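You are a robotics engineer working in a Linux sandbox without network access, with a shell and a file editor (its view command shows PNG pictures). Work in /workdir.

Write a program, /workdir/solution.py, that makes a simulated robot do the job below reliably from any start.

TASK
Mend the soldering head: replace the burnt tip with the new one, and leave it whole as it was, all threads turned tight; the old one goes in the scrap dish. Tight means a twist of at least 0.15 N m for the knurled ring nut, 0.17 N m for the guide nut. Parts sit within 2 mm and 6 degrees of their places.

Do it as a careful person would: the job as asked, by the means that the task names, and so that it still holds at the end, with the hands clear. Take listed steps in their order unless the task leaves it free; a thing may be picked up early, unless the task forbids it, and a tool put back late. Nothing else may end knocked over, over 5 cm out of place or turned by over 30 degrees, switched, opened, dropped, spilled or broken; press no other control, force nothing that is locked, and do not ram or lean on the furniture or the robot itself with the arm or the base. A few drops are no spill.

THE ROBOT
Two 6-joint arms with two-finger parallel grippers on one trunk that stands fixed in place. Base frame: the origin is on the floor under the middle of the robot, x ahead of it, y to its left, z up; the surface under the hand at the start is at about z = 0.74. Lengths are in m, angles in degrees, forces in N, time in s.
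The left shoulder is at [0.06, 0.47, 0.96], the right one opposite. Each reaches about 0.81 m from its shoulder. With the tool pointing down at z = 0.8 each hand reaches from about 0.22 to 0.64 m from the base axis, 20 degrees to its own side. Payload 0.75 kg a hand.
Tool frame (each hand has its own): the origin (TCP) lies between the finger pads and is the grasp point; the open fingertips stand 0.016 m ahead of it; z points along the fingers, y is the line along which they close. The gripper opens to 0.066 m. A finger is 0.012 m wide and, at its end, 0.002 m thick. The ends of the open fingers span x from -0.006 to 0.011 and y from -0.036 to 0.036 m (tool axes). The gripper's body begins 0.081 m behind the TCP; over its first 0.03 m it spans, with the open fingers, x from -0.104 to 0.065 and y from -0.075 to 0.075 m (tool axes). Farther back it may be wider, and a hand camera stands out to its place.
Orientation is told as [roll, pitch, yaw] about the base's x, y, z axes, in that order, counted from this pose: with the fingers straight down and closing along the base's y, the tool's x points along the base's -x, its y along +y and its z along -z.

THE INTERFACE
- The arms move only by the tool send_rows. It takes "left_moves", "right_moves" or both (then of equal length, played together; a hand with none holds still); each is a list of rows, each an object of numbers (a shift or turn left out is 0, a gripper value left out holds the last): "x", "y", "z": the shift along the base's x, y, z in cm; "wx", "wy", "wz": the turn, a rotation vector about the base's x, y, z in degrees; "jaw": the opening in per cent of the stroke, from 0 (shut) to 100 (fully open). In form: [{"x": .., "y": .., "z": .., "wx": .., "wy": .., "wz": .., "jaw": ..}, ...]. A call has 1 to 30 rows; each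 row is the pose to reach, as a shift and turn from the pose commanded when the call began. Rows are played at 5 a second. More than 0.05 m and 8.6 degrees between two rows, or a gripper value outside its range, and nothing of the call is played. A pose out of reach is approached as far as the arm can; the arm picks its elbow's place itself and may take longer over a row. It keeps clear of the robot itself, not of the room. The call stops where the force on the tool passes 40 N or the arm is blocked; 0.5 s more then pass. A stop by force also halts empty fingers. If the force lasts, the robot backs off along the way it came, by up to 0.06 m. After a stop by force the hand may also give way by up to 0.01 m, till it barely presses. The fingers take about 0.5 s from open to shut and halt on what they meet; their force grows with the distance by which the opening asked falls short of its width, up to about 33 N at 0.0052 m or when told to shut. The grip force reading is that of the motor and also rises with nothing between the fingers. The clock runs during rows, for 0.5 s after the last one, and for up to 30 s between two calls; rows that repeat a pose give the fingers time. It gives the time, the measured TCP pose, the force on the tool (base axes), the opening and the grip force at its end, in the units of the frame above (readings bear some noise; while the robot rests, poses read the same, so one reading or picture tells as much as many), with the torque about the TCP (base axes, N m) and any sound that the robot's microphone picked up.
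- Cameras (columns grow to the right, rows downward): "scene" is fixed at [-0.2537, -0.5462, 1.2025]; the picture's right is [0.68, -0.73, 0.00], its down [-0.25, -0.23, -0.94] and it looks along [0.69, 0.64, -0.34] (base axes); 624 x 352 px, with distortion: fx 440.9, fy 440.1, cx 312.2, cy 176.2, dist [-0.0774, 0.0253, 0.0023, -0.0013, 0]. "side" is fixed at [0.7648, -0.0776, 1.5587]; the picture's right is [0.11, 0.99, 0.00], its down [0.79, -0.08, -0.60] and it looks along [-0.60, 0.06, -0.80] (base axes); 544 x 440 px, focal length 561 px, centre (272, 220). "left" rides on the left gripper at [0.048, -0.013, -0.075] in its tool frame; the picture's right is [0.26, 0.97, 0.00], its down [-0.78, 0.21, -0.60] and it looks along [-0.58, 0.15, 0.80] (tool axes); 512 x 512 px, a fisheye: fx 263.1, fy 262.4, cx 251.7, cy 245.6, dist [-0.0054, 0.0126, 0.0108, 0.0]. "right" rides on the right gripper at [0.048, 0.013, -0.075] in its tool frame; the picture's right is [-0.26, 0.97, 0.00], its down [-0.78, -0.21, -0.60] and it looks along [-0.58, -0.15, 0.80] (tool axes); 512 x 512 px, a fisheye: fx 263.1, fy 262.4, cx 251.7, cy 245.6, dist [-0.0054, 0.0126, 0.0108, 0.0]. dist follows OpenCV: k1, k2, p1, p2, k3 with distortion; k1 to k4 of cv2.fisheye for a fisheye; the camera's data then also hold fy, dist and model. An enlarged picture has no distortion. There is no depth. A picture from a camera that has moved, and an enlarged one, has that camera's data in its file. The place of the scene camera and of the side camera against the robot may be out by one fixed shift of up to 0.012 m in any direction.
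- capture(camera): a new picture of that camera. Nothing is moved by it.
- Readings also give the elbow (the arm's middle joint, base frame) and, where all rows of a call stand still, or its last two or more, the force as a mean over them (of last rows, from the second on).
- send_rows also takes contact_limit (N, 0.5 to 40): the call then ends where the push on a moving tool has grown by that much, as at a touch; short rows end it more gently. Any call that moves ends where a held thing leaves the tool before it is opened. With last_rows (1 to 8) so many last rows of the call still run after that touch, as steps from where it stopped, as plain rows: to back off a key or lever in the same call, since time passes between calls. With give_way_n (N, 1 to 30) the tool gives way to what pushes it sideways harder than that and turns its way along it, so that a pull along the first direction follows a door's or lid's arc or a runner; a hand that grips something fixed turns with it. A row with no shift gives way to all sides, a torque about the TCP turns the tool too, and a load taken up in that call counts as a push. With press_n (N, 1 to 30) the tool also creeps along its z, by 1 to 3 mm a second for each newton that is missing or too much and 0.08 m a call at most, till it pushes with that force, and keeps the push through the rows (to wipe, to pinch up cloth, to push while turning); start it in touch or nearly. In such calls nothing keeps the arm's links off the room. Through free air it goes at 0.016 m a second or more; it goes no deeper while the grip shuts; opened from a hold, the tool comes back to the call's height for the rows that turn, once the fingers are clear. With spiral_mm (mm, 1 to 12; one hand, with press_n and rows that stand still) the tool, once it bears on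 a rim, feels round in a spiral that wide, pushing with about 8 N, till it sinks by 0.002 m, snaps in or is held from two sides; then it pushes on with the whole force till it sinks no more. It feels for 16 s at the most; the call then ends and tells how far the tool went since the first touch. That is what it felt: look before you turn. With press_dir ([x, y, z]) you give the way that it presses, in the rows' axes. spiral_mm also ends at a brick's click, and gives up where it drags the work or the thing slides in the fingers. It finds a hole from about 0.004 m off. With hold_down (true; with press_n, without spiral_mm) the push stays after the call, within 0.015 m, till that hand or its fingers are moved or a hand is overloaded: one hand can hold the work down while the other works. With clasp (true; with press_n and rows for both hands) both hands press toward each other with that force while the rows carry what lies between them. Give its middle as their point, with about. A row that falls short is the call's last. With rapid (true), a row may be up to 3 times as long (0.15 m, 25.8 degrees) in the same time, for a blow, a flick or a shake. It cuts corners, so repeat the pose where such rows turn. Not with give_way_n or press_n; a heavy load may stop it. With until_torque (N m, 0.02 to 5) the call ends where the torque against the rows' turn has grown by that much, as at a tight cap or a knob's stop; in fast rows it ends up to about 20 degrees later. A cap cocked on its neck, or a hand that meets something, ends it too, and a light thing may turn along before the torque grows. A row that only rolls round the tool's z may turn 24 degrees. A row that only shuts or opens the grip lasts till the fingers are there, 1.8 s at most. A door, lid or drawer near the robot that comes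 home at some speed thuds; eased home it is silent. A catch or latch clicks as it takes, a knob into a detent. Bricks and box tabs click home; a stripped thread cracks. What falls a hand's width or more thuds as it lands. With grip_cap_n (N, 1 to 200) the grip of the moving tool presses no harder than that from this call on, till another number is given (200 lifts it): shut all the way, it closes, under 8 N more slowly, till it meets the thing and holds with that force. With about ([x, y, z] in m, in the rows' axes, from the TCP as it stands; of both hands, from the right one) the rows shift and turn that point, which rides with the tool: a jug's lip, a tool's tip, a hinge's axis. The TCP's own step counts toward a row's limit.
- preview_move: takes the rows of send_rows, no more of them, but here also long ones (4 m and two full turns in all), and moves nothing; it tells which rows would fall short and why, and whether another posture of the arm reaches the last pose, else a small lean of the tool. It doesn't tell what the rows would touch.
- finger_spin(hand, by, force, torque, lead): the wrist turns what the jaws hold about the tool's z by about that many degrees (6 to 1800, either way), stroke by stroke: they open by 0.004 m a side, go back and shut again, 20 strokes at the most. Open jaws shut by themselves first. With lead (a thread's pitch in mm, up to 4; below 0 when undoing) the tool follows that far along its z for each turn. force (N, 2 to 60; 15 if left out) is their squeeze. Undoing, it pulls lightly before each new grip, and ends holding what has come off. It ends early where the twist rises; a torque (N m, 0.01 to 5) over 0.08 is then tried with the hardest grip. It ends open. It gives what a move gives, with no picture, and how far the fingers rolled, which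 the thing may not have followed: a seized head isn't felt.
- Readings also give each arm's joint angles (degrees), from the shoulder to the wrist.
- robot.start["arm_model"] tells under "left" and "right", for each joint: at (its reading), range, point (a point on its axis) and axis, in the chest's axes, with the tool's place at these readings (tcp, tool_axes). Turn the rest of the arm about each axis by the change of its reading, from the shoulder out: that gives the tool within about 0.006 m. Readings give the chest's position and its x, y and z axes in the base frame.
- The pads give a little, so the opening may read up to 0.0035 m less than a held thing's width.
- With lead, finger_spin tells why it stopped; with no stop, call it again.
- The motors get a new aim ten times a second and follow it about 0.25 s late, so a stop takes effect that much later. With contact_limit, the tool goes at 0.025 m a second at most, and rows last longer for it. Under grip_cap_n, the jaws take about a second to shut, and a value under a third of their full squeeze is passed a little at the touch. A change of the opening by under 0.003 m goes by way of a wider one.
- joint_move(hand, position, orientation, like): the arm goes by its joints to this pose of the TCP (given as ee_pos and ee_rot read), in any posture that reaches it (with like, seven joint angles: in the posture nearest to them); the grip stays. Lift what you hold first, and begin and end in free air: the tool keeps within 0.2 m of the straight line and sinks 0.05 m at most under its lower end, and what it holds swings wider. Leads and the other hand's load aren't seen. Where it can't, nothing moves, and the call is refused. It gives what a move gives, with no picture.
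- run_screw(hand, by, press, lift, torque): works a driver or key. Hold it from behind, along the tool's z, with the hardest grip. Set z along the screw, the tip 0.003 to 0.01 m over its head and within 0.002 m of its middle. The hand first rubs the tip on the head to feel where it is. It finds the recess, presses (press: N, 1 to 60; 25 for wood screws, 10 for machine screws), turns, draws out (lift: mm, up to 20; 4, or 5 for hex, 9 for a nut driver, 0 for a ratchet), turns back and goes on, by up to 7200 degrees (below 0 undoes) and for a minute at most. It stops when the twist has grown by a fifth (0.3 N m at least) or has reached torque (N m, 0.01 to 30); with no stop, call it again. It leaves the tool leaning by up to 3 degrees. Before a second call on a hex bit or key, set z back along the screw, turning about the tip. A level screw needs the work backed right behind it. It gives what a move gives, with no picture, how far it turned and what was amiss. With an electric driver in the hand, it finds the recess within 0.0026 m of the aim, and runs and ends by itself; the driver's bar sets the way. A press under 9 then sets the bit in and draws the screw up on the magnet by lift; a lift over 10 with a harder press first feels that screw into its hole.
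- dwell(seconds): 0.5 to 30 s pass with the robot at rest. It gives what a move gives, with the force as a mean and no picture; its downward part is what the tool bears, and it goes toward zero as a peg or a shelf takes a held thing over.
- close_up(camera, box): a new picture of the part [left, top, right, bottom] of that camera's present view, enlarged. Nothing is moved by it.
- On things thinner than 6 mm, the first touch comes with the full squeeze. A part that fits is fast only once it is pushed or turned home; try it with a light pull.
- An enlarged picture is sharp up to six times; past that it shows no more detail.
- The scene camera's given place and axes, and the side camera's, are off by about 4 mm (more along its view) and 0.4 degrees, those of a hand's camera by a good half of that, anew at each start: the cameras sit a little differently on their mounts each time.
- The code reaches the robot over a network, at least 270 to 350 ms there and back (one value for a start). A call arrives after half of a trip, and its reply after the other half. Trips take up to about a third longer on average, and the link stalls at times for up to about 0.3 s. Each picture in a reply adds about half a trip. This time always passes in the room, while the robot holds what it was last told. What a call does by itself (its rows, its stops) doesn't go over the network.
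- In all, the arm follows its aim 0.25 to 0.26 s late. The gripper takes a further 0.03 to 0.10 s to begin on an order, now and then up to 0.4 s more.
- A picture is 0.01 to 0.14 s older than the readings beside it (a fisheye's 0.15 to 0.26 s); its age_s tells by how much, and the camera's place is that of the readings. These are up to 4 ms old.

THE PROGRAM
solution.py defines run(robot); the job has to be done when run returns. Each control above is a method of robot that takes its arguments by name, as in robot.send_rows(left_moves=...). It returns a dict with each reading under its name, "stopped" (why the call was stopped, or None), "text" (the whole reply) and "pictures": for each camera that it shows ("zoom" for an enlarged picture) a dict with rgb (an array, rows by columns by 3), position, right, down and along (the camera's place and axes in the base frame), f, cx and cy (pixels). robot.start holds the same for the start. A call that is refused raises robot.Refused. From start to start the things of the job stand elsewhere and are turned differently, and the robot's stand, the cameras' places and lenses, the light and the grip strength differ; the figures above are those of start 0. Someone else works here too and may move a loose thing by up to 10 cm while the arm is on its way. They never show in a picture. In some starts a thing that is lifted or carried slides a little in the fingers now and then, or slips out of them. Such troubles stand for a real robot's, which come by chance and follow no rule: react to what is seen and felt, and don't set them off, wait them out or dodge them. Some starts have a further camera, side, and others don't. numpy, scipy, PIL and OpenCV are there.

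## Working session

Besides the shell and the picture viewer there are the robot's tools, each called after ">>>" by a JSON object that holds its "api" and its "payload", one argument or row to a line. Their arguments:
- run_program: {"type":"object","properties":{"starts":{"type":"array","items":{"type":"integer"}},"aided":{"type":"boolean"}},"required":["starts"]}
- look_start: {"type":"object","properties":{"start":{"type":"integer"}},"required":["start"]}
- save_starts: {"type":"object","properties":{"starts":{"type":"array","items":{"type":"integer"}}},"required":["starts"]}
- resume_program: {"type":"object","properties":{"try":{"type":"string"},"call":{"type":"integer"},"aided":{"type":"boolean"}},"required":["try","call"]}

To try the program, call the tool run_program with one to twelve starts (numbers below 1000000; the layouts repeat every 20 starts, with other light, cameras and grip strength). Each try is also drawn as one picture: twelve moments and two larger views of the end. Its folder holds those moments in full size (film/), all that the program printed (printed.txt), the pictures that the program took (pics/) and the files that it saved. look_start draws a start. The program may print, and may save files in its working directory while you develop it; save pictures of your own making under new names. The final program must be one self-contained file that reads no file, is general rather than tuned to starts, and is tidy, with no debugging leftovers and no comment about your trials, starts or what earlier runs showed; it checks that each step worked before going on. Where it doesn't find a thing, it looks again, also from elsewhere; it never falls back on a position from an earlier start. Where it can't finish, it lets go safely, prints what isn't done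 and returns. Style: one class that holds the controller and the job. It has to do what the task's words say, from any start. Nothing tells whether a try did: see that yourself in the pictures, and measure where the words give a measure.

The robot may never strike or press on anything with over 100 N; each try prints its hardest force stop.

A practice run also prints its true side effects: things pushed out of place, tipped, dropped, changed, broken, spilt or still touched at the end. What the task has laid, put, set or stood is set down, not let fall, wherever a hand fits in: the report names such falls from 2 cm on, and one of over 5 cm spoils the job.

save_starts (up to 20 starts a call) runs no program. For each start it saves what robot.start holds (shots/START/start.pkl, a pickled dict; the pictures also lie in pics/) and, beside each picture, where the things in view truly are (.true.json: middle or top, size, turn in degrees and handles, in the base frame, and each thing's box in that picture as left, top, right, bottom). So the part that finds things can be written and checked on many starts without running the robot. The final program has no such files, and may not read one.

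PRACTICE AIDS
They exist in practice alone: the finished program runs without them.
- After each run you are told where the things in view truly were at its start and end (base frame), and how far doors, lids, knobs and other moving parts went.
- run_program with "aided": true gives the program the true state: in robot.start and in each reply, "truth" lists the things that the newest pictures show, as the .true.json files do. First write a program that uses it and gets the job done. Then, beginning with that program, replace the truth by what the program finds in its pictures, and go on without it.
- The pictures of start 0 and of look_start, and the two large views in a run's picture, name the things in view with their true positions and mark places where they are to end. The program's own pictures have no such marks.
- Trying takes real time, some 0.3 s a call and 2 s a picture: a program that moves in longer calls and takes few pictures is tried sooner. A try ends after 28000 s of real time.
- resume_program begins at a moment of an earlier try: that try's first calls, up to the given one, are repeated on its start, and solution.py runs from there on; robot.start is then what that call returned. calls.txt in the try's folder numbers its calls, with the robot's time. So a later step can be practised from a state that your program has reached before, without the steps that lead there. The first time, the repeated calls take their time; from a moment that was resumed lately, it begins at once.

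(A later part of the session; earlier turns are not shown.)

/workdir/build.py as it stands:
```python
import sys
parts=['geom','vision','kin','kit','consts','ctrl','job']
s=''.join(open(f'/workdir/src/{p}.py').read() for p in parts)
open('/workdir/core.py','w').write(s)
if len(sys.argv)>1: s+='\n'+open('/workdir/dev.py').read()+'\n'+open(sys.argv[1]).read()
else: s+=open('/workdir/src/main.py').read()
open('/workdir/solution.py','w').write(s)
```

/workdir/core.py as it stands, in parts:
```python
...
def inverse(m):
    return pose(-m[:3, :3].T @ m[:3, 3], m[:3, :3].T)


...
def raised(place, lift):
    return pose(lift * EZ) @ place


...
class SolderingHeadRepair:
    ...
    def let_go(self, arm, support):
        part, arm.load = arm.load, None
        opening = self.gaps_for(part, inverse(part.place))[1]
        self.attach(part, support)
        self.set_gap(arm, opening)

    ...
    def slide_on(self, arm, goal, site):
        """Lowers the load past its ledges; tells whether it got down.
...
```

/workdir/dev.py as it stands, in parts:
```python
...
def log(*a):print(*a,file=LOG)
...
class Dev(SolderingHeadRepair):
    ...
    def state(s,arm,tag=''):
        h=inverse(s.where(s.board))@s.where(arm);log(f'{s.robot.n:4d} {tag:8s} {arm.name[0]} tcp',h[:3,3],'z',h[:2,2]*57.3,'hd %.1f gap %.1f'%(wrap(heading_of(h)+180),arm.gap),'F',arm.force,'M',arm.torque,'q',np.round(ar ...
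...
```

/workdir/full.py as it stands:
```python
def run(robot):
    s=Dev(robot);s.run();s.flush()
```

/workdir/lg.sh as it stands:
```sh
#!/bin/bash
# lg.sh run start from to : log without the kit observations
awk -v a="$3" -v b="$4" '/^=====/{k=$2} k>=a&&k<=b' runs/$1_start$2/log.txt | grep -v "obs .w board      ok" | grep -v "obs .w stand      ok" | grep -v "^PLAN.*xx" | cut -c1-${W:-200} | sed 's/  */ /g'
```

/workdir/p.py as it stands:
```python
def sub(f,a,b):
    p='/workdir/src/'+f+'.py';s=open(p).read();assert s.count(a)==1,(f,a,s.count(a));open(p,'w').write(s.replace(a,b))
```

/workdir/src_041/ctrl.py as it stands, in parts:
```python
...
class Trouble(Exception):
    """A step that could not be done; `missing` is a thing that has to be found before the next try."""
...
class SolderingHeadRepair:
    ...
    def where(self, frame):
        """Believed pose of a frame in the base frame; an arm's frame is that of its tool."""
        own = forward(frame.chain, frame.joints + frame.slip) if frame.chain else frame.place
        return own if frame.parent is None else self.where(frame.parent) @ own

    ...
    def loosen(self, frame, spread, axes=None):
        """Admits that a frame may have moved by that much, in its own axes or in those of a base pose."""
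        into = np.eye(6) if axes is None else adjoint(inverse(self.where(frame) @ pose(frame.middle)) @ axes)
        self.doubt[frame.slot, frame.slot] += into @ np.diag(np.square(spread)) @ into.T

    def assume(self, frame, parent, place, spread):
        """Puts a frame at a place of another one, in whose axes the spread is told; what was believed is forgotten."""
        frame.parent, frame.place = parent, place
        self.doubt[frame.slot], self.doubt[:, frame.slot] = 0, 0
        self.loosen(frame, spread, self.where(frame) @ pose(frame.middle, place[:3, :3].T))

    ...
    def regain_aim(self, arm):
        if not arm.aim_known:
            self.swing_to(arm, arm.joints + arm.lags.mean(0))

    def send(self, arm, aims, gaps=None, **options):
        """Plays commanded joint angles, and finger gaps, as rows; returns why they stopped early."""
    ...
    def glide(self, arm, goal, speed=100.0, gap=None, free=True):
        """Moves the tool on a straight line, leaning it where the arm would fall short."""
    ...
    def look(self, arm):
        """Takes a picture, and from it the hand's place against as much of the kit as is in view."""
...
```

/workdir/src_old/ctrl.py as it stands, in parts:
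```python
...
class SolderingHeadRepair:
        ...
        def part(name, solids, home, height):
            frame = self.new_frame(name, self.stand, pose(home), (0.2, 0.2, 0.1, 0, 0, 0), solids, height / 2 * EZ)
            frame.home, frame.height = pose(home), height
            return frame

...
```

```bash
cd /workdir; for f in $(grep -l SPIRAL runs/0[34][0-9]_start*/log.txt | grep -v "03[0-3]"); do awk -v F=$f '/^=====/{k=$0} / glide /{g=$0; getline; m=$0; if(p){print "      after:",substr(g,1,120),m; p=0}} / gap /{if(p){print "      after:",substr($0,1,120);p=0}} /STOP/{st=$0} /SPIRAL/{print F,k; print "      before:",substr(g,1,120),m; print "      ",substr(st,1,100),substr($0,1,24); p=1}' $f; done | sed 's/  */ /g' | cut -c1-200
```

```text
runs/034_start84/log.txt ===== 9 tighten the ring nut
 before: 458 glide r tcp [ -7.38 -5.45 874.45] z [42.73 24.68] hd 30.0 gap 24.8 F [2.3 1.9 1.3] M [0.06 0.1 0.11] q [ 69. miss [-3.46 -0.09 -6.97]
 STOP 460 send_rows stopped in row 3 (right hand): it sank and bears again, or is held from two sid SPIRAL 460 t: 959.3 | 
 after: 462 gap r tcp [ -9.45 -3.92 845.24] z [43.06 24.56] hd 30.1 gap 33.8 F [1.5 2.2 1.1] M [0.04 0.06 0.06] q [ 70. 
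runs/034_start89/log.txt ===== 7 fit the new tip
 before: 262 glide r tcp [ -0.82 1.43 903.27] z [12.04 21.76] hd 61.5 gap 7.6 F [4. 7.1 7.3] M [-0.13 0.22 0.02] q [60. miss [-1.83 -2.57 -7.61]
 STOP 264 send_rows stopped in row 3 (right hand): it sank and bears again, or is held from two sid SPIRAL 264 t: 546.7 | 
 after: 266 glide r tcp [ -3.06 0.03 878.36] z [11.53 21.33] hd 61.4 gap 7.6 F [0.8 1.3 2.7] M [-0.13 0.05 0.01] q [60. miss [ 0.52 -1.12 -2.55]
runs/034_start89/log.txt ===== 10 fit the wire guide
 before: 373 glide l tcp [ -0.77 -53.93 881.19] z [ 1.65 -1.64] hd -89.0 gap 17.5 F [-5. 5.9 7.3] M [ 0.04 0.03 -0.06] q miss [-0.35 -0.43 -7.53]
 STOP 334 send_rows stopped in row 15 (left hand): the torque grew by the amount asked; the command SPIRAL 375 t: 783.4 | 
 after: 377 glide l tcp [ 0.13 -53.25 916.9 ] z [ 1.34 -2.52] hd -91.3 gap 17.5 F [ 1.5 -3. -0.2] M [-0.05 -0.01 -0.01] q miss [-0.06 0.18 -0.35]
runs/034_start89/log.txt ===== 10 fit the wire guide
 before: 395 glide l tcp [ 5.34 -49.69 879.44] z [ 1.83 -1.47] hd -88.3 gap 17.5 F [1. 2. 9.3] M [ 0.08 0.16 -0.04] q [ 5 miss [-6.4 -4.57 -5.78]
 STOP 334 send_rows stopped in row 15 (left hand): the torque grew by the amount asked; the command SPIRAL 397 t: 829.6 | 
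 after: 399 glide l tcp [ 3.03 -45.98 910.16] z [ 1.74 -1.36] hd -88.5 gap 17.5 F [ 0.5 0.6 -2.3] M [-0.04 -0.02 0.02] q miss [ 0.27 -0.38 2.1 ]
runs/034_start89/log.txt ===== 10 fit the wire guide
 before: 415 glide l tcp [ 2.92 -51.75 880.87] z [ 1.77 -1.71] hd -88.1 gap 17.5 F [-2.8 4.7 1.8] M [0.08 0.09 0. ] q [ 5 miss [-3.85 -2.59 -7.21]
 STOP 334 send_rows stopped in row 15 (left hand): the torque grew by the amount asked; the command SPIRAL 417 t: 873.3 | 
 after: 419 glide l tcp [ -0.31 -48.75 913.47] z [ 1.8 -1.36] hd -90.3 gap 17.5 F [-2.3 2.7 -2.3] M [-0.09 -0.05 -0.01] q miss [ 0.32 -0.12 -1.14]
runs/034_start89/log.txt ===== 10 fit the wire guide
 before: 431 glide l tcp [ 5.55 -50.66 879.31] z [ 1.85 -1.6 ] hd -88.0 gap 17.5 F [ 2.6 -1.6 6.8] M [ 0.06 0.11 -0.01] q miss [-6.38 -3.98 -5.65]
 STOP 433 send_rows stopped in row 3 (left hand): it sank and bears again, or is held from two side SPIRAL 433 t: 906.9 | 
 after: 435 glide l tcp [ 1.56 -47.45 910.97] z [ 0.77 -1.41] hd -89.4 gap 17.5 F [ 1.9 -0.7 -0.9] M [-0.1 -0.01 0. ] q miss [-0.39 0.73 -0.46]
runs/034_start89/log.txt ===== 10 fit the wire guide
 before: 447 glide l tcp [ 4.37 -51.3 879.37] z [ 1.8 -1.61] hd -88.2 gap 17.5 F [0.6 0.3 4.9] M [ 0.18 0.07 -0.01] q [ 5 miss [-5.13 -3.6 -5.71]
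 STOP 449 send_rows stopped in row 3 (left hand): it sank and bears again, or is held from two side SPIRAL 449 t: 944.2 | 
 after: 451 glide l tcp [ -1.09 -44.81 906.94] z [ 0.83 -1.33] hd -91.2 gap 17.5 F [ 2.6 -3.1 -0.7] M [ 0.12 0.11 -0.01] q miss [-0.26 -0.33 1.99]
runs/034_start89/log.txt ===== 10 fit the wire guide
 before: 470 glide l tcp [ 2.82 -51.75 879.58] z [ 1.82 -1.48] hd -87.9 gap 17.5 F [1.8 1.1 4.5] M [0.13 0.12 0. ] q [ 51. miss [-3.57 -3.47 -5.91]
 STOP 472 send_rows stopped in row 3 (left hand): it sank and bears again, or is held from two side SPIRAL 472 t: 991.6 | 
 after: 474 glide l tcp [ -1.7 -47.46 910.29] z [ 1.77 -1.12] hd -90.6 gap 17.5 F [ 5. -4.9 0.4] M [0.11 0.1 0.03] q [ 5 miss [-0.26 0.28 0.57]
runs/036_start105/log.txt ===== 7 fit the new tip
 before: 226 glide r tcp [ -3.88 -0.76 903.32] z [11.85 21.44] hd 60.0 gap 7.6 F [3.2 7.7 5.3] M [-0.15 0.11 -0.01] q [60. miss [-0.77 -1.38 -6.73]
 STOP 228 send_rows stopped in row 3 (right hand): it sank and bears again, or is held from two sid SPIRAL 228 t: 505.0 | 
 after: 230 gap r tcp [ -4.3 -2.95 878.61] z [12.42 22.08] hd 60.2 gap 17.5 F [ 0.1 1.6 -0.4] M [-0.12 0.09 -0.03] q [
runs/036_start105/log.txt ===== 11 fit the guide nut
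 before: 365 glide l tcp [ -3.11 -69.35 889.46] z [0.36 0.2 ] hd -58.9 gap 23.6 F [-2.6 5.4 -1.2] M [-0.16 -0.05 0.03] q [5 miss [-0.21 0.56 -5.49]
 STOP 297 send_rows stopped in row 15 (left hand): the torque grew by the amount asked; the command SPIRAL 367 t: 796.3 | 
 after: 369 gap l tcp [ -4.46 -73.02 885.24] z [ 0.02 -0.58] hd -63.4 gap 31.9 F [ 3.7 -4.6 0.5] M [ 0.14 0.07 -0.05] q 
runs/036_start109/log.txt ===== 11 fit the guide nut
 before: 379 glide l tcp [ -0.5 -73.01 891.81] z [ 0.91 -0.93] hd -59.9 gap 23.5 F [ 4.8 -5.4 9.3] M [0.21 0.08 0.01] q [ 5 miss [-1.58 1.86 -7.69]
 STOP 381 send_rows stopped in row 3 (left hand): it sank and bears again, or is held from two side SPIRAL 381 t: 785.6 | 
 after: 383 glide l tcp [ -1.39 -72.62 886.16] z [ 0.57 -0.65] hd -59.8 gap 23.0 F [-0.4 1.2 -0.6] M [-0.04 -0.1 -0.01] q miss [-0.64 1.4 -2.54]
runs/039_start128/log.txt ===== 7 fit the new tip
 before: 241 glide l tcp [ 1.26 -7.28 901.94] z [ 7.94 -6.98] hd -42.5 gap 7.8 F [ 0.1 -0.6 6.5] M [ 0.16 0.08 -0.02] q [ miss [-2.74 2.27 -6.67]
 STOP 243 send_rows stopped in row 3 (left hand): it sank and bears again, or is held from two side SPIRAL 243 t: 505.1 | 
 after: 245 gap l tcp [ -0.07 -6.28 877.18] z [ 7.04 -5.31] hd -42.4 gap 16.6 F [ 2.4 -1.7 -0.9] M [0.09 0.11 0.04] q [ 4
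runs/039_start134/log.txt ===== 7 fit the new tip
 before: 231 glide l tcp [ 1.73 -3.1 898.98] z [ 3.83 -2.9 ] hd -43.8 gap 8.0 F [-1.5 0.7 6. ] M [ 0.06 0.08 -0.01] q [ miss [-2.04 0.02 -5.96]
 STOP 233 send_rows stopped in row 3 (left hand): it sank and bears again, or is held from two side SPIRAL 233 t: 488.6 | 
 after: 235 gap l tcp [ -0.77 -3.34 874.65] z [ 4.13 -3.28] hd -43.8 gap 16.8 F [-1.1 0. -1.4] M [-0.05 -0.08 0.02] q 
runs/039_start135/log.txt ===== 7 fit the new tip
 before: 249 glide l tcp [ -2.77 -5.8 901.84] z [ 8.23 -5.72] hd -32.9 gap 7.4 F [ 0.1 -1.3 5.4] M [0.03 0.19 0.03] q [ 40 miss [-0.93 2.14 -6.64]
 SPIRAL 251 t: 533.0 | 
 after: 253 gap l tcp [ -3.88 -2.54 877.28] z [ 8.5 -6.03] hd -32.9 gap 17.5 F [ 1.5 -2. -1.5] M [-0.04 -0.11 -0.01] q 
runs/039_start151/log.txt ===== 10 fit the wire guide
 before: 371 glide l tcp [ -6.75 -52.15 888.68] z [ 0.39 -3.13] hd -92.3 gap 17.3 F [ 1.8 -2.1 1.5] M [ 0.09 0.07 -0.03] q miss [-2.24 1.58 -6.95]
 STOP 373 send_rows stopped in row 3 (left hand): it sank and bears again, or is held from two side SPIRAL 373 t: 745.5 | 
 after: 375 gap l tcp [ -8.18 -51.43 867. ] z [-0.36 -2.35] hd -94.1 gap 32.2 F [-2.9 4.2 -1.2] M [-0.12 -0.09 0. ] q 
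runs/040_start185/log.txt ===== 7 fit the new tip
 before: 247 glide r tcp [ -5.25 0.71 902.36] z [11.79 21.84] hd 61.0 gap 7.4 F [3.4 6. 5.4] M [-0.22 0.04 -0.03] q [60. miss [-0.59 -1.87 -7.07]
 STOP 249 send_rows stopped in row 3 (right hand): it sank and bears again, or is held from two sid SPIRAL 249 t: 498.1 | 
 after: 251 gap r tcp [ -6.27 -0.09 878.58] z [11.94 20.32] hd 60.5 gap 16.8 F [-3.2 -5.6 -0.2] M [ 0.04 -0.07 0.01] q [
runs/043_start201/log.txt ===== 7 fit the new tip
 before: 323 glide r tcp [ 1.35 0.85 903.42] z [ 7.34 12.39] hd 60.5 gap 7.4 F [-3. -2.9 2.2] M [ 0.12 -0.02 0. ] q [5 miss [-1.71 -0.94 -7.61]
 STOP 325 send_rows stopped in row 3 (right hand): it sank and bears again, or is held from two sid SPIRAL 325 t: 595.9 | 
 after: 327 glide r tcp [ -1.19 0.34 878.73] z [ 6.9 12.43] hd 60.5 gap 7.4 F [-2.8 -3.6 -1.7] M [ 0.23 -0.03 0. ] q [5 miss [ 0.9 -0.4 -2.82]
runs/043_start202/log.txt ===== 7 fit the new tip
 before: 307 glide r tcp [ -3. -0.72 901.78] z [10.18 17.52] hd 59.4 gap 7.6 F [-3. -6.6 -1. ] M [ 0.14 -0.11 0.03] q [6 miss [ 0.27 -0.46 -6.14]
 SPIRAL 309 t: 599.5 | 
 after: 311 glide r tcp [ -3.42 -0.86 882.26] z [10.26 17.79] hd 59.4 gap 7.6 F [-2.4 -7.6 -1.6] M [ 0.17 0.01 -0.02] q [6 miss [ 0.68 -0.38 -6.53]
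runs/046_start2000/log.txt ===== 7 fit the new tip
 before: 242 glide r tcp [ -1.28 0.55 898.76] z [3.44 5.23] hd 60.7 gap 8.0 F [2. 4.3 0.9] M [-0.12 0.12 -0.03] q [61. 49 miss [ 0.25 -0.42 -5.38]
 SPIRAL 244 t: 525.1 | 
 after: 246 glide r tcp [ -1.59 0.93 876.26] z [3.41 4.76] hd 60.5 gap 8.0 F [-0.9 -1.4 0.1] M [ 0.11 -0.04 0. ] q [61. miss [ 0.57 -0.73 -2.76]
runs/046_start2000/log.txt ===== 11 fit the guide nut
 before: 389 glide l tcp [ -0.08 -72.08 891.8 ] z [ 1.88 -2.62] hd -59.4 gap 22.8 F [ 2.8 -5.1 10. ] M [ 0.25 0.1 -0.03] q miss [-1.12 1.72 -7.64]
 STOP 391 send_rows stopped in row 3 (left hand): it sank and bears again, or is held from two side SPIRAL 391 t: 809.3 | 
 after: 393 gap l tcp [ -0.97 -70.8 888.9 ] z [ 1.2 -2.2] hd -59.5 gap 32.0 F [-5.3 9.9 -1.2] M [-0.15 -0.07 0.01] q [6
runs/046_start2001/log.txt ===== 11 fit the guide nut
 before: 391 glide l tcp [ 0.26 -70.79 891.28] z [ 6.3 -8.61] hd -60.3 gap 22.9 F [ 3.2 -4.4 4.8] M [ 0.18 0.03 -0.04] q miss [-1.07 1.04 -7.58]
 STOP 322 send_rows stopped in row 3 (left hand): the torque grew by the amount asked; the commande SPIRAL 393 t: 814.3 | 
 after: 395 glide l tcp [ -1.58 -68.16 903.03] z [ 3.34 -6.03] hd -61.5 gap 22.9 F [ -7.3 12. -17.3] M [-0.33 0.14 -0.04] miss [ 0.28 -7.43 17.3 ]
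runs/046_start2001/log.txt ===== 11 fit the guide nut
 before: 458 glide l tcp [-19.86 -89.32 891.78] z [ 4.94 -8.81] hd -60.9 gap 22.9 F [-7.2 10.5 -1.9] M [-0.05 -0.03 0.04] q miss [-0.11 -0.38 -7.13]
 STOP 460 send_rows stopped in row 3 (left hand): it sank and bears again, or is held from two side SPIRAL 460 t: 932.9 | 
 after: 462 gap l tcp [-20.95 -88.4 886.36] z [ 5.56 -9.17] hd -61.0 gap 31.8 F [ 0.4 -0.7 -0.5] M [-0.11 0. -0.01] q 
runs/046_start2002/log.txt ===== 7 fit the new tip
 before: 259 glide r tcp [ -8.49 -0.18 902.55] z [ 6.84 19.5 ] hd 71.6 gap 7.7 F [-0.7 -3. 0.6] M [ 0.09 -0.05 -0.02] q [ miss [-0.58 -1.74 -6.55]
 STOP 261 send_rows stopped in row 3 (right hand): it sank and bears again, or is held from two sid SPIRAL 261 t: 524.6 | 
 after: 263 gap r tcp [ -9.16 -0.8 878.47] z [ 5.88 18.62] hd 71.8 gap 16.6 F [-3.2 -6.3 -1.4] M [ 0.12 -0.05 -0.01] q [
runs/046_start2006/log.txt ===== 7 fit the new tip
 before: 236 glide l tcp [ -0.91 -7.11 899.57] z [ 5. -4.78] hd -46.9 gap 7.6 F [ 1.5 -0.8 6.5] M [0.05 0.14 0.02] q [40. miss [-0.98 2.62 -6.29]
 STOP 238 send_rows stopped in row 3 (left hand): it sank and bears again, or is held from two side SPIRAL 238 t: 506.0 | 
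 after: 240 gap l tcp [ -1.07 -5.02 875.15] z [ 4.64 -4.43] hd -47.4 gap 16.8 F [ 0. 0.6 -1.2] M [ 0.16 0.08 -0.01] q 
runs/046_start2009/log.txt ===== 10 fit the wire guide
 before: 383 glide l tcp [ 1.35 -48.53 878.43] z [ 0.8 -3.88] hd -87.0 gap 17.3 F [-4.8 6.4 2.5] M [-0.13 -0.12 -0.02] q miss [-3.77 -0.67 -8.48]
 STOP 330 send_rows stopped in row 6 (left hand): the torque grew by the amount asked; the commande SPIRAL 385 t: 765.3 | 
 after: 387 glide l tcp [ 2.27 -39.75 898.83] z [-0.1 -2.98] hd -89.4 gap 17.3 F [ 3. -4.5 -0.8] M [0.01 0.11 0. ] q [ 5 miss [-0.07 0.22 3.37]
```

```bash
cd /workdir; W=230 ./lg.sh 046 2009 10 10 | head -90
```

```text
===== 10 fit the wire guide
TAKES wire guide 27 0.2s
PLAN wire guide left lean 0 tool 0 side 0
 353 glide l tcp [ -3.63 -1.07 941.21] z [0.13 0.08] hd 33.2 gap 34.1 F [ 4.9 -5.8 0.6] M [0.13 0.08 0.03] q [48. 34. 63. -0. 85. 75.] g 0.0
 miss [-0.44 -0.02 0.31]
 354 sweep l tcp [ 1.06 172.86 944.85] z [ 0.66 -0.02] hd -90.1 gap 34.1 F [-4.3 1.8 -1.4] M [-0.1 -0.11 -0.01] q [ 31. 12. 97. -1. 72. -65.] g 0.1
 356 glide l tcp [ 2.21 170.35 810.44] z [0.36 0.16] hd -90.2 gap 32.0 F [ 2.8 -1.5 -0.7] M [ 0.1 0.08 -0.03] q [ 31. 25. 106. -1. 51. -65.] g 0.0
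 miss [-0.84 1.75 -0.5 ]
 358 obs lz wire guide ok ag 0.70 n 626 sur 0.4 [-0.03 0.14 0.03 0.09 -0.01 -0.02] 0.1s [ 1.32 149.64 767.85] z [-0.16 -0.3 ] yaw -0.1 TRUE[358] [ 1. 177. 781.] yaw -90.0 tilt 0
 359 settle 1.5 calls 1 [-1.46 1.57 -3.16 0.24 0.31 0.02] -> [-0.56 0.39 -3.39 -0.07 0.09 -0.37]
 360 glide l tcp [ 1.97 171.57 770.84] z [0.34 0.27] hd -89.9 gap 32.0 F [-2.3 1.7 -1.5] M [-0.04 -0.13 -0.04] q [ 31. 30. 107. -1. 45. -65.] g 0.1
 miss [-0.63 0.58 -0.87]
 365 settle 0.6 calls 5 [-0.63 0.58 -0.87 0.03 0.19 -0.19] -> [-0.51 -0.46 -1.54 -0.11 -0.09 -0.09]
 366 gap l tcp [ 1.11 171.21 771.31] z [-0.17 0.05] hd -90.1 gap 17.3 F [ 1.6 -1.5 0.1] M [0.02 0.07 0.01] q [ 31. 30. 107. -0. 45. -65.] g 32.6
 367 glide l tcp [ 1.95 170.96 795.88] z [0.14 0.19] hd -90.2 gap 17.3 F [ 0.5 -0.6 -1.6] M [-0.06 -0.13 -0.02] q [ 31. 27. 107. -1. 49. -65.] g 32.7
 miss [-0.89 0.24 -2.56]
 368 glide l tcp [ 1.54 171.16 800.47] z [-0.15 0.33] hd -90.3 gap 17.3 F [ 3. -2.3 -2. ] M [ 0.08 0. -0.02] q [ 31. 26. 106. -1. 50. -65.] g 33.0
 miss [-0.44 0.01 0.84]
PLAN put stand [ 0. -70. 848.] tilt 0 tool 0
 369 glide l tcp [ 3.07 171.29 955.91] z [-0.08 0.18] hd -90.4 gap 17.3 F [ 3.4 -2.1 -0.3] M [0.1 0.09 0.01] q [ 31. 12. 95. -0. 75. -66.] g 33.1
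 miss [-1.54 -0.08 -0.74]
 370 sweep l tcp [ -0.95 -50.19 956.41] z [-0.13 -0.35] hd -86.8 gap 17.3 F [0.6 0.4 0.6] M [0.05 0.09 0.01] q [ 51. 45. 40. 0. 97. -42.] g 33.6
 372 obs lz wire guide ok ag 0.66 n 696 sur 2.6 [-0.13 -1.45 -1.89 2.86 0.52 0.38] 0.1s [ 1.22 -73.51 951.92] z [ 0.26 -2.63] yaw 3.4 TRUE[372] [ 0. -47. 965.] yaw -87.0 tilt 3
 373 glide l tcp [ -4.33 -48.76 895.27] z [-0.2 -2.5] hd -87.3 gap 17.3 F [-2.3 3.5 -1.5] M [-0.13 -0.05 0. ] q [ 51. 43. 56. 1. 81. -43.] g 33.3
 miss [ 2.1 -1.04 5.5 ]
 375 obs lz wire guide ok ag 0.68 n 713 sur 0.7 [ 0.07 -0.41 -0.47 0.23 -0.01 0.07] 0.1s [ -2.27 -71.83 891.09] z [ 0.32 -0.85] yaw 3.1 TRUE[375] [ -3. -45. 904.] yaw -87.0 tilt 1
 381 settle 0.45 calls 6 [ 1.3 -0.94 -0.09 -0.85 -0.31 0.04] -> [-0.28 0.18 -0.87 -0.51 0.14 0.03]
 382 glide l tcp [ 0.01 -47.81 887.08] z [ 0.41 -3.46] hd -87.2 gap 17.3 F [ 4.7 -5.1 5.3] M [-0.01 0.07 -0.06] q [ 50. 42. 58. 2. 78. -44.] g 32.9
 miss [-2.38 -1.48 -3.13]
 383 glide l tcp [ 1.35 -48.53 878.43] z [ 0.8 -3.88] hd -87.0 gap 17.3 F [-4.8 6.4 2.5] M [-0.13 -0.12 -0.02] q [ 50. 43. 59. 2. 76. -44.] g 32.5
 miss [-3.77 -0.67 -8.48]
 SPIRAL 385 t: 765.3 | left_ee_pos: [0.4056, 0.0552, 0.8664] | left_ee_rot: [-0.7, -1.7, -95.5] | left_contact_force: [-5.0, 7.7, 3.8] | left_mean force: [-0.38, 0.96, 5.6] | left_wrist_torque: [-0.21, 0.02, 0.0] | left_finger_ga
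 387 glide l tcp [ 2.27 -39.75 898.83] z [-0.1 -2.98] hd -89.4 gap 17.3 F [ 3. -4.5 -0.8] M [0.01 0.11 0. ] q [ 50. 41. 58. 2. 80. -47.] g 33.2
 miss [-0.07 0.22 3.37]
!!!!! TROUBLE 387 Trouble('the wire guide does not go on') ['<lambda>:1657', 'fit:1530', 'carry:1476', 'put:1812', 'put:1439']
PLAN put stand [ 0. -70. 848.] tilt 0 tool 3
 388 glide l tcp [ 2.29 -38.89 953.04] z [-0.29 -2.87] hd -89.3 gap 17.3 F [-0.3 -0.1 -1.7] M [ 0.02 0.1 -0.03] q [ 49. 40. 50. 2. 90. -46.] g 33.2
 miss [ 0. -0.88 2.61]
 389 sweep l tcp [ -4.19 -50.15 956.9 ] z [ 0.4 -3.18] hd -87.5 gap 17.3 F [-4.5 6.7 -1.9] M [-0.12 -0.05 -0.02] q [ 51. 41. 48. 1. 91. -43.] g 33.1
 391 obs lz wire guide NO ag 0.22 n 765 sur 2.7 [ 0.09 -0.03 1.91 1.08 0.41 0.07] 0.1s [ -2.11 -73.21 953.58] z [-0.34 -0.01] yaw 2.9 TRUE[391] [ -4. -33. 960.] yaw -88.0 tilt 38
 392 obs lz wire guide NO ag 0.34 n 729 sur 2.2 [ 0.27 -3.15 6.55 -2.1 -2.31 1.76] 0.2s [ -2. -73.21 953.59] z [-0.34 -0.01] yaw 2.9 TRUE[392] [ -4. -33. 961.] yaw -88.0 tilt 38
 393 obs lz wire guide NO ag 0.37 n 759 sur 1.6 [ 0.21 -2.88 6.55 1.86 -2.75 1.79] 0.2s [ -1.99 -73.32 953.7 ] z [-0.35 0. ] yaw 2.9 TRUE[393] [ -4. -33. 961.] yaw -88.0 tilt 38
!!!!! TROUBLE 393 Trouble('the wire guide is not seen in the fingers') ['<lambda>:1657', 'fit:1530', 'carry:1476', 'put:1812', 'put:1434', 'look_at:1388']
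PLAN put board [ 0. 150. 750.8] tilt 0 tool 3
 394 sweep l tcp [ -0.41 173.75 960.35] z [ 0.6 -3.55] hd -90.4 gap 17.3 F [ 0.9 -0.5 0. ] M [-0.04 -0.1 -0.03] q [ 29. 9. 97. 3. 73. -68.] g 33.3
 396 obs lz wire guide NO ag 0.23 n 738 sur 2.1 [ 0.07 -0.24 1.6 0.37 -0.02 0.35] 0.1s [ 0.49 150.99 956.08] z [-0.63 0.28] yaw -0.0 TRUE[396] [ 0. 191. 963.] yaw -91.0 tilt 39
 397 obs lz wire guide NO ag 0.30 n 615 sur 2.9 [-0.9 -7.63 -3.93 6.86 -2.64 -1.41] 0.2s [ 0.48 150.99 956.08] z [-0.62 0.28] yaw -0.0 TRUE[397] [ 0. 191. 963.] yaw -91.0 tilt 39
 398 obs lz wire guide NO ag 0.35 n 522 sur 2.1 [ -0.5 -10.18 -13.17 21.09 -2.8 -1.52] 0.2s [ 0.48 150.99 956.08] z [-0.62 0.28] yaw -0.0 TRUE[398] [ 0. 191. 963.] yaw -91.0 tilt 39
 399 glide l tcp [ 0.79 173.87 784.54] z [ 0.48 -3.3 ] hd -90.4 gap 17.3 F [-3.3 2. 0.8] M [-0.06 -0.08 0.04] q [ 29. 27. 109. 4. 44. -70.] g 33.1
 miss [-0.87 -0.69 -2.79]
 401 obs lz wire guide NO ag 0.22 n 762 sur 2.4 [ 0.03 -0.15 1.63 0.9 0.44 -0.18] 0.1s [ 1.54 150.69 780.49] z [-0.66 0.13] yaw -0.1 TRUE[401] [ 2. 190. 788.] yaw -91.0 tilt 38
 402 obs lz wire guide NO ag 0.38 n 733 sur 2.2 [ 0.23 -2.82 6.75 -1.8 -2.46 1.7 ] 0.2s [ 1.55 150.69 780.5 ] z [-0.66 0.13] yaw -0.1 TRUE[402] [ 2. 190. 788.] yaw -91.0 tilt 38
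 403 obs lz wire guide NO ag 0.39 n 514 sur 2.0 [-0.26 -7.24 -7.92 37.52 -0.44 1.12] 0.2s [ 1.66 150.58 780.61] z [-0.67 0.14] yaw -0.2 TRUE[403] [ 2. 190. 788.] yaw -91.0 tilt 38
 404 settle 2.0 calls 1 [-1.87 -0.51 -8.81 0.15 0.67 0.15] -> [-1.99 0.31 1.35 -0.06 0.21 -0.18]
 405 glide l tcp [ 2.57 172.33 773.76] z [ 0.5 -3.73] hd -90.1 gap 17.3 F [-0.2 -0.1 7.3] M [ 0.11 0.19 -0.04] q [ 29. 29. 109. 4. 42. -71.] g 32.7
 miss [-2.64 0.96 -3.52]
 406 glide l tcp [ 3.38 171.94 773.89] z [ 0.69 -3.85] hd -90.2 gap 17.3 F [-2.2 1. 6.8] M [-0.01 0.01 -0.03] q [ 29. 29. 109. 4. 42. -71.] g 33.3
 miss [-3.47 1.39 -4.64]
 407 gap l tcp [ 3.38 171.94 773.89] z [ 0.69 -3.85] hd -90.2 gap 32.2 F [-1.6 1. 1.7] M [-0.04 -0.07 -0.03] q [ 29. 29. 109. 4. 42. -71.] g 0.1
 408 glide l tcp [ 5.08 171.18 810.11] z [ 0.85 -4. ] hd -90.3 gap 32.2 F [ 0.6 0. -0.5] M [ 0.08 0.1 -0.06] q [ 29. 24. 108. 4. 47. -70.] g 0.0
 miss [-1.73 0.81 -1.22]
 410 obs lz wire guide NO ag 0.44 n 628 sur 2.9 [ 0.08 -3.55 -0.22 0.95 0.49 0.26] 0.1s [ 3.67 148.56 767.8 ] z [0. 0.] yaw 0.2 TRUE[410] [ 4. 168. 781.] yaw -90.0 tilt 0
!!!!! TROUBLE 410 Trouble('the wire guide is not seen where it was set down') ['<lambda>:1657', 'fit:1526', 'shelve:1489', 'carry:1478', 'see_resting:1455']
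FIND 410 wire guide
 411 glide l tcp [ 5.32 170.29 943.01] z [ 1.32 -4.09] hd -90.4 gap 32.2 F [ 2.1 -1. -0.6] M [ 0.08 0.12 -0.03] q [ 29. 11. 98. 3. 69. -68.] g 0.1
 miss [ 0.46 1.05 -0.7 ]
 412 sweep l tcp [ 4.3 149.93 941.27] z [-0.17 0.12] hd -33.0 gap 32.2 F [ 0.3 0. -0.4] M [-0.02 -0.02 0. ] q [33. 15. 93. -0. 74. -6.] g 0.0
 413 gap l tcp [ 4.3 149.93 941.47] z [-0.17 0.12] hd -33.0 gap 66.0 F [ 1.2 0.3 -2. ] M [ 0.01 -0.04 0. ] q [33. 15. 93. -0. 74. -6.] g 0.1
 415 obs lz wire guide NO ag 0.00 n 0 sur 0.0 [-0. 0. 0. 0. 0. 0.] 0.0s [ -1.19 -72.31 865. ] z [0. 0.] yaw 3.1 TRUE[415] [ 4. 168. 781.] yaw -90.0 tilt 0
 416 obs lz wire guide NO ag 0.00 n 0 sur 0.0 [-0. 0. 0. 0. 0. 0.] 0.0s [ -1.19 -72.31 873. ] z [0. 0.] yaw 3.1 TRUE[416] [ 4. 168. 781.] yaw -90.0 tilt 0
search 12.5s 0.82/192[ 4. 141. 751.] t0 0.82/191[ 4. 141. 751.] t0 0.82/192[ 4. 141. 751.] t0 0.82/193[ 4. 141. 751.] t0
 418 obs lz wire guide ok ag 0.79 n 429 sur 0.3 [-0.17 -0.09 0.68 0.24 -0.2 -0.16] 0.1s [ 3.9 140.86 768.34] z [-0.06 -0.33] yaw -0.2 TRUE[418] [ 4. 168. 781.] yaw -90.0 tilt 0
FOUND 418 wire guide board [ 3.9 140.86 768.34] z [-0.06 -0.33] yaw -0.2 tilt 0 TRUE[418] [ 4. 168. 781.] yaw -90.0 tilt 0
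TAKES wire guide 27 0.2s
PLAN wire guide left lean 0 tool 0 side 0
 419 sweep l tcp [ 4.99 162.95 941.33] z [0.17 0.28] hd -89.9 gap 66.0 F [ 3.6 -2.4 -1.1] M [ 0.03 0. -0.01] q [ 32. 14. 95. -1. 73. -64.] g 0.0
 421 glide l tcp [ 2.99 163.05 809.83] z [-0.02 0.38] hd -90.2 gap 32.0 F [ 0.3 -0.3 -0.7] M [ 0.05 0.06 -0.02] q [ 32. 26. 105. -1. 52. -64.] g 0.1
 miss [0.98 0.34 0.66]
 423 obs lz wire guide ok ag 0.71 n 631 sur 0.6 [ 0.02 0.09 -0.42 -0.01 -0.1 -0.13] 0.1s [ 3.94 140.94 767.92] z [-0.1 -0.32] yaw -0.2 TRUE[423] [ 4. 168. 781.] yaw -90.0 tilt 0
 423 settle 1.5 calls 0 [ 0.37 0.07 -2.57 0.02 0.08 0.09] -> [ 0.37 0.07 -2.57 0.02 0.08 0.09]
 424 glide l tcp [ 3.61 162.67 770.04] z [0.07 0.28] hd -90.4 gap 32.0 F [-1.8 1. -0.2] M [ 0.03 0.01 -0.03] q [ 32. 31. 105. -1. 46. -64.] g 0.1
 miss [0.42 0.76 0.01]
 426 settle 0.6 calls 2 [ 0.42 0.76 0.01 0.04 -0.03 0.16] -> [ 0.22 0.35 -0.38 0.11 -0.14 0.36]
 427 gap l tcp [ 3.22 163.39 770.49] z [-0.31 0.43] hd -90.5 gap 17.3 F [-2.2 1.8 -0.1] M [-0.04 -0.14 -0.02] q [ 32. 31. 105. -1. 46. -65.] g 33.1
 428 glide l tcp [ 4.8 162.28 793.15] z [-0.03 0.2 ] hd -90.6 gap 17.3 F [ 1.9 -0.9 -1.7] M [0.11 0.09 0. ] q [ 32. 28. 105. -0. 49. -65.] g 33.3
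 miss [-1.61 1.18 -0.65]
 429 glide l tcp [ 3.2 164.08 800.03] z [-0.41 0.44] hd -90.6 gap 17.3 F [ 0.6 -0.1 -1.4] M [ 0.09 0.1 -0.01] q [ 32. 27. 105. -1. 51. -65.] g 33.0
 miss [ 0.03 -0.69 0.46]
PLAN put stand [ 0. -70. 848.] tilt 0 tool 0
 430 glide l tcp [ 2.83 165.25 956.57] z [-0.25 0.28] hd -90.4 gap 17.3 F [-1.3 0.7 -2.3] M [0.04 0.02 0.02] q [ 32. 13. 93. -0. 76. -65.] g 32.9
```

```bash
cd /workdir; cat > /tmp/p2.py <<'EOF'
import sys; sys.path.insert(0,'/workdir')
from p import sub
sub('job','''        arm.load, start = part, self.where(arm)
        part.as_taken, part.needs_regrip = part.place, False
        if self.ring_nut.parent is part:
            self.assume(self.ring_nut, part, inverse(part.home) @ self.ring_nut.home, (0.2, 0.2, 0.2, 1.5, 1.5, 0))
        self.glide(arm, raised(start, 22), 35)
        if arm.force[2] < -6.3:
            self.glide(arm, start, 30, free=False)
            self.let_go(arm, seat)
''','''        arm.load, start = part, self.where(arm)
        part.as_taken, part.needs_regrip = part.place, False
        if self.ring_nut.parent is part:
            self.assume(self.ring_nut, part, inverse(part.home) @ self.ring_nut.home, (0.2, 0.2, 0.2, 1.5, 1.5, 0))
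        if not self.comes_away(arm):
            self.let_go(arm, seat)
''')
sub('job','''    def take(self, part, arm, grip):''','''    def comes_away(self, arm):
        """Lifts the load a little; one that holds fast is lowered again."""
        start = self.where(arm)
        self.glide(arm, raised(start, 22), 35)
        free = arm.force[2] > -6.3
        if not free:
            self.glide(arm, start, 30, free=False)
        return free

    def take(self, part, arm, grip):''')
sub('job','''        Where it catches, it is slid back over the middle, still pressing, and then feels round in a spiral.
''','''        Where it catches, it is slid back over the middle, then pressed, and then feels round in a spiral.
        Pressing may shift the stand, so that is looked at again.
''')
sub('job','''            if height() > ledge - 2.5:
                self.send(arm, [arm.aim] * 3, press_n=4, spiral_mm=3, press_dir=[0, 0, -1])
                self.regain_aim(arm)
                self.loosen(self.stand, (0.5, 0.5, 0, 0, 0, 0.3))
''','''            for seeking, drag in (({}, 0.5), ({"spiral_mm": 3}, 4.0)):
                if height() > ledge - 2.5:
                    self.send(arm, [arm.aim] * 3, press_n=4, press_dir=[0, 0, -1], **seeking)
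                    self.regain_aim(arm)
                    self.loosen(self.stand, (drag, drag, 0, 0, 0, drag / 2))
                    self.look(arm)
''')
sub('job','''        if not self.slide_on(arm, goal, site):
            self.glide(arm, raised(self.where(arm), 35), 40)
            raise Trouble(f"the {part.name} does not go on")
''','''        if not self.slide_on(arm, goal, site) and self.comes_away(arm):
            self.glide(arm, raised(self.where(arm), 13), 40)
            raise Trouble(f"the {part.name} does not go on")
''')
EOF
python /tmp/p2.py; grep -n "def look(self" -A16 src/ctrl.py; W=230 ./lg.sh 046 2000 6 6 | tail -32
```

```text
343:    def look(self, arm):
344-        """Takes a picture, and from it the hand's place against as much of the kit as is in view."""
345-        view = self.picture(arm)
346-        for widening in (1, 3):
347-            shown = {body.name: (self.observe(view, body), view.fit.points) for body in (self.stand, self.board)}
348-            if not any(points > 180 and not seen for seen, points in shown.values()):
349-                return view
350-            if not shown["board"][0]:
351-                self.loosen(arm, widening * 5 * SLIP_DRIFT)
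352-            self.loosen(self.stand, widening * np.array([2, 2, 0, 0, 0, 1.5]))
353-        if not any(seen for seen, _ in shown.values()):
354-            raise Trouble(f"the {arm.name} camera does not see the kit", self.board)
355-        return view
356-
357-    def inspect(self, whole, part, proof=0.0):
358-        """Takes a part's place from a close-up; tells whether it was seen."""
359-        middle, size = apply(self.where(part), part.middle), 90 if part.headings else max(50, 1.6 * part.height)
 miss [-0.44 1.03 0.25]
PLAN put scrap dish [-21.25 -5.69 7.28] tilt 60 tool 25
 203 glide r tcp [ -3.08 -3.58 978.61] z [16.11 28.43] hd 60.2 gap 8.0 F [ 0.9 0.8 -0.7] M [-0.11 0.08 0. ] q [61. 24. 79. -2. 42. 4.] g 33.0
 miss [0.9 0.37 1.56]
 204 sweep r tcp [ 30.69 -257.84 965.29] z [ -8.84 -22.17] hd 67.6 gap 7.6 F [2.3 2.3 1.2] M [-0.08 0.07 0.02] q [ 44. 26. 75. -11. 101. -21.] g 32.5
 205 obs rw stand NO ag 0.00 n 0 sur 0.0 [-0. 0. 0. 0. 0. 0.] 0.0s
 206 obs rz burnt tip ok ag 0.75 n 159 sur 1.8 [ 1.21 0.45 -0.77 -0.15 -1.56 -0.14] 0.1s [ 24.96 -270.01 955.32] z [18.4 45.1] yaw 67.6 TRUE[206] [ 25. -270. 955.] yaw -62.0 tilt 59
 206 obs rw scrap dish ok ag 0.73 n 102 sur 1.5 [ 1.76 -1.84 -0.41 0.66 -0.72 -0.26] 0.1s [ 26.71 -274.3 747.88] z [-0.05 -0.86] yaw 52.5 TRUE[206] [ 25. -274. 758.] yaw 52.0 tilt 0
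 207 glide r tcp [ 34.32 -258.55 807.59] z [ -9.9 -22.64] hd 67.5 gap 7.6 F [-1.8 -2. -0.6] M [-0.02 0. 0.01] q [ 43. 40. 84. -11. 80. -18.] g 32.8
 miss [-1.19 -0.6 -1.37]
 208 obs rw stand NO ag 0.20 n 31 sur 0.2 [ 0.23 0.03 -0.06 -0. -0.01 -0.03] 0.0s
 209 obs rz burnt tip ok ag 0.77 n 160 sur 0.3 [ 0.18 -0.01 -0.09 -0.06 0.03 0. ] 0.0s [ 30.08 -270.49 797.19] z [18.96 45.26] yaw 67.8 TRUE[209] [ 30. -270. 797.] yaw -62.0 tilt 59
 209 obs rw scrap dish ok ag 0.60 n 311 sur 1.1 [-0.77 0.38 -0.02 1.17 -0.85 -0.23] 0.1s [ 25.97 -274.31 747.87] z [ 0.32 -2.18] yaw 52.3 TRUE[209] [ 25. -274. 758.] yaw 52.0 tilt 0
 210 settle 3.0 calls 1 [-2.64 -0.67 -7.31 1.09 0.52 -0.1 ] -> [-0.46 -0.32 -0.98 -0. 0.08 -0.26]
 211 glide r tcp [ 33.66 -258.86 783.09] z [ -9.97 -21.2 ] hd 67.6 gap 7.6 F [-4.2 -3.6 2.2] M [ 0.03 0.01 -0.05] q [ 43. 42. 85. -10. 75. -18.] g 33.0
 miss [-1.07 -1.12 -3.9 ]
 212 glide r tcp [ 35.77 -257.27 783.26] z [ -9.63 -20.95] hd 67.6 gap 7.6 F [1.9 0.9 3.9] M [-0.15 0.02 0.01] q [ 43. 42. 85. -11. 75. -18.] g 33.0
 miss [-3.25 -2.74 -5.04]
 213 gap r tcp [ 35.37 -257.36 783.37] z [ -9.76 -20.99] hd 67.6 gap 16.8 F [-1.9 -1.4 0.7] M [ 0.11 -0.12 0.06] q [ 43. 42. 85. -10. 75. -18.] g 0.1
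 214 glide r tcp [ 36.2 -256.44 818.2 ] z [ -9.64 -20.83] hd 67.6 gap 16.8 F [ 3.8 4.3 -0.6] M [-0.11 0.1 -0.06] q [ 43. 38. 84. -10. 79. -19.] g 0.0
 miss [-0.85 -0.95 0.19]
 215 obs rw stand NO ag 0.19 n 24 sur 0.0 [ 0.01 0. -0.02 -0. 0. -0. ] 0.0s
 216 obs rz burnt tip NO ag 0.29 n 212 sur 1.0 [ 0.82 -1.58 -1.01 -3.15 0.68 -0.1 ] 0.2s [ 32.76 -264.34 757.05] z [22.46 52.68] yaw -113.1 TRUE[216] [ 32. -267. 757.] yaw -12.0 tilt 92
!!!!! TROUBLE 216 Trouble('the burnt tip is not seen where it was set down') ['<lambda>:1653', 'scrap:1515', 'carry:1478', 'see_resting:1455']
FIND 216 burnt tip
 217 glide r tcp [ 37.06 -255.96 941.8 ] z [ -9.28 -20.52] hd 67.6 gap 16.8 F [-0.8 0. -0.5] M [ 0.14 -0.01 -0.02] q [ 43. 28. 76. -10. 97. -22.] g 0.1
 miss [-0.19 -1.27 -0.48]
 218 sweep r tcp [ 32.69 -263.97 943.58] z [0.47 0.23] hd 37.5 gap 16.8 F [ 2.7 1.3 -0.8] M [ 0. 0.09 -0.01] q [38. 12. 97. -1. 70. 3.] g 0.1
 219 gap r tcp [ 32.19 -264.36 943.79] z [0.3 0.12] hd 37.6 gap 65.6 F [-1.7 -1.4 -1. ] M [ 0.12 -0.09 -0.02] q [38. 12. 97. -1. 70. 3.] g 0.0
 220 obs rw scrap dish ok ag 0.71 n 271 sur 2.2 [-4.39 -0.29 -2.63 0.39 0.06 0.04] 0.1s [ 25.04 -276.75 747.88] z [ 0.16 -0.08] yaw 51.9 TRUE[220] [ 25. -274. 758.] yaw 52.0 tilt 0
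FOUND 220 burnt tip board [ 28.97 -270.55 757.98] z [35.35 45.05] yaw -133.1 tilt 92 TRUE[220] [ 32. -267. 757.] yaw -12.0 tilt 92
MARK 7 221 t 469.0 wall 13:01:29
```

```bash
cd /workdir; OMP_NUM_THREADS=1 timeout 300 python -u mock.py "[11]" | tail -4; cat > exp21.py <<'EOF'
class G(Dev):
    pictures=False
    def regain_aim(s,arm):
        if not arm.aim_known:s.state(arm,'regain')
        super().regain_aim(arm)
    def send(s,arm,aims,gaps=None,**o):
        if 'press_n' in o:s.state(arm,'PRESS'+('s' if 'spiral_mm' in o else ''));t=s.robot.last['t']
        r=super().send(arm,aims,gaps,**o)
        if 'press_n' in o:log('  PRESSED %.1fs'%(s.robot.last['t']-t),r)
        return r
def run(robot):
    G(robot).run()
EOF
python build.py exp21.py
```

```text
The ring nut is drawn tight with 0.42 N m.
The guide nut is drawn tight with 0.42 N m.
The head is whole again with its new tip.
  calls 356 t 666
```

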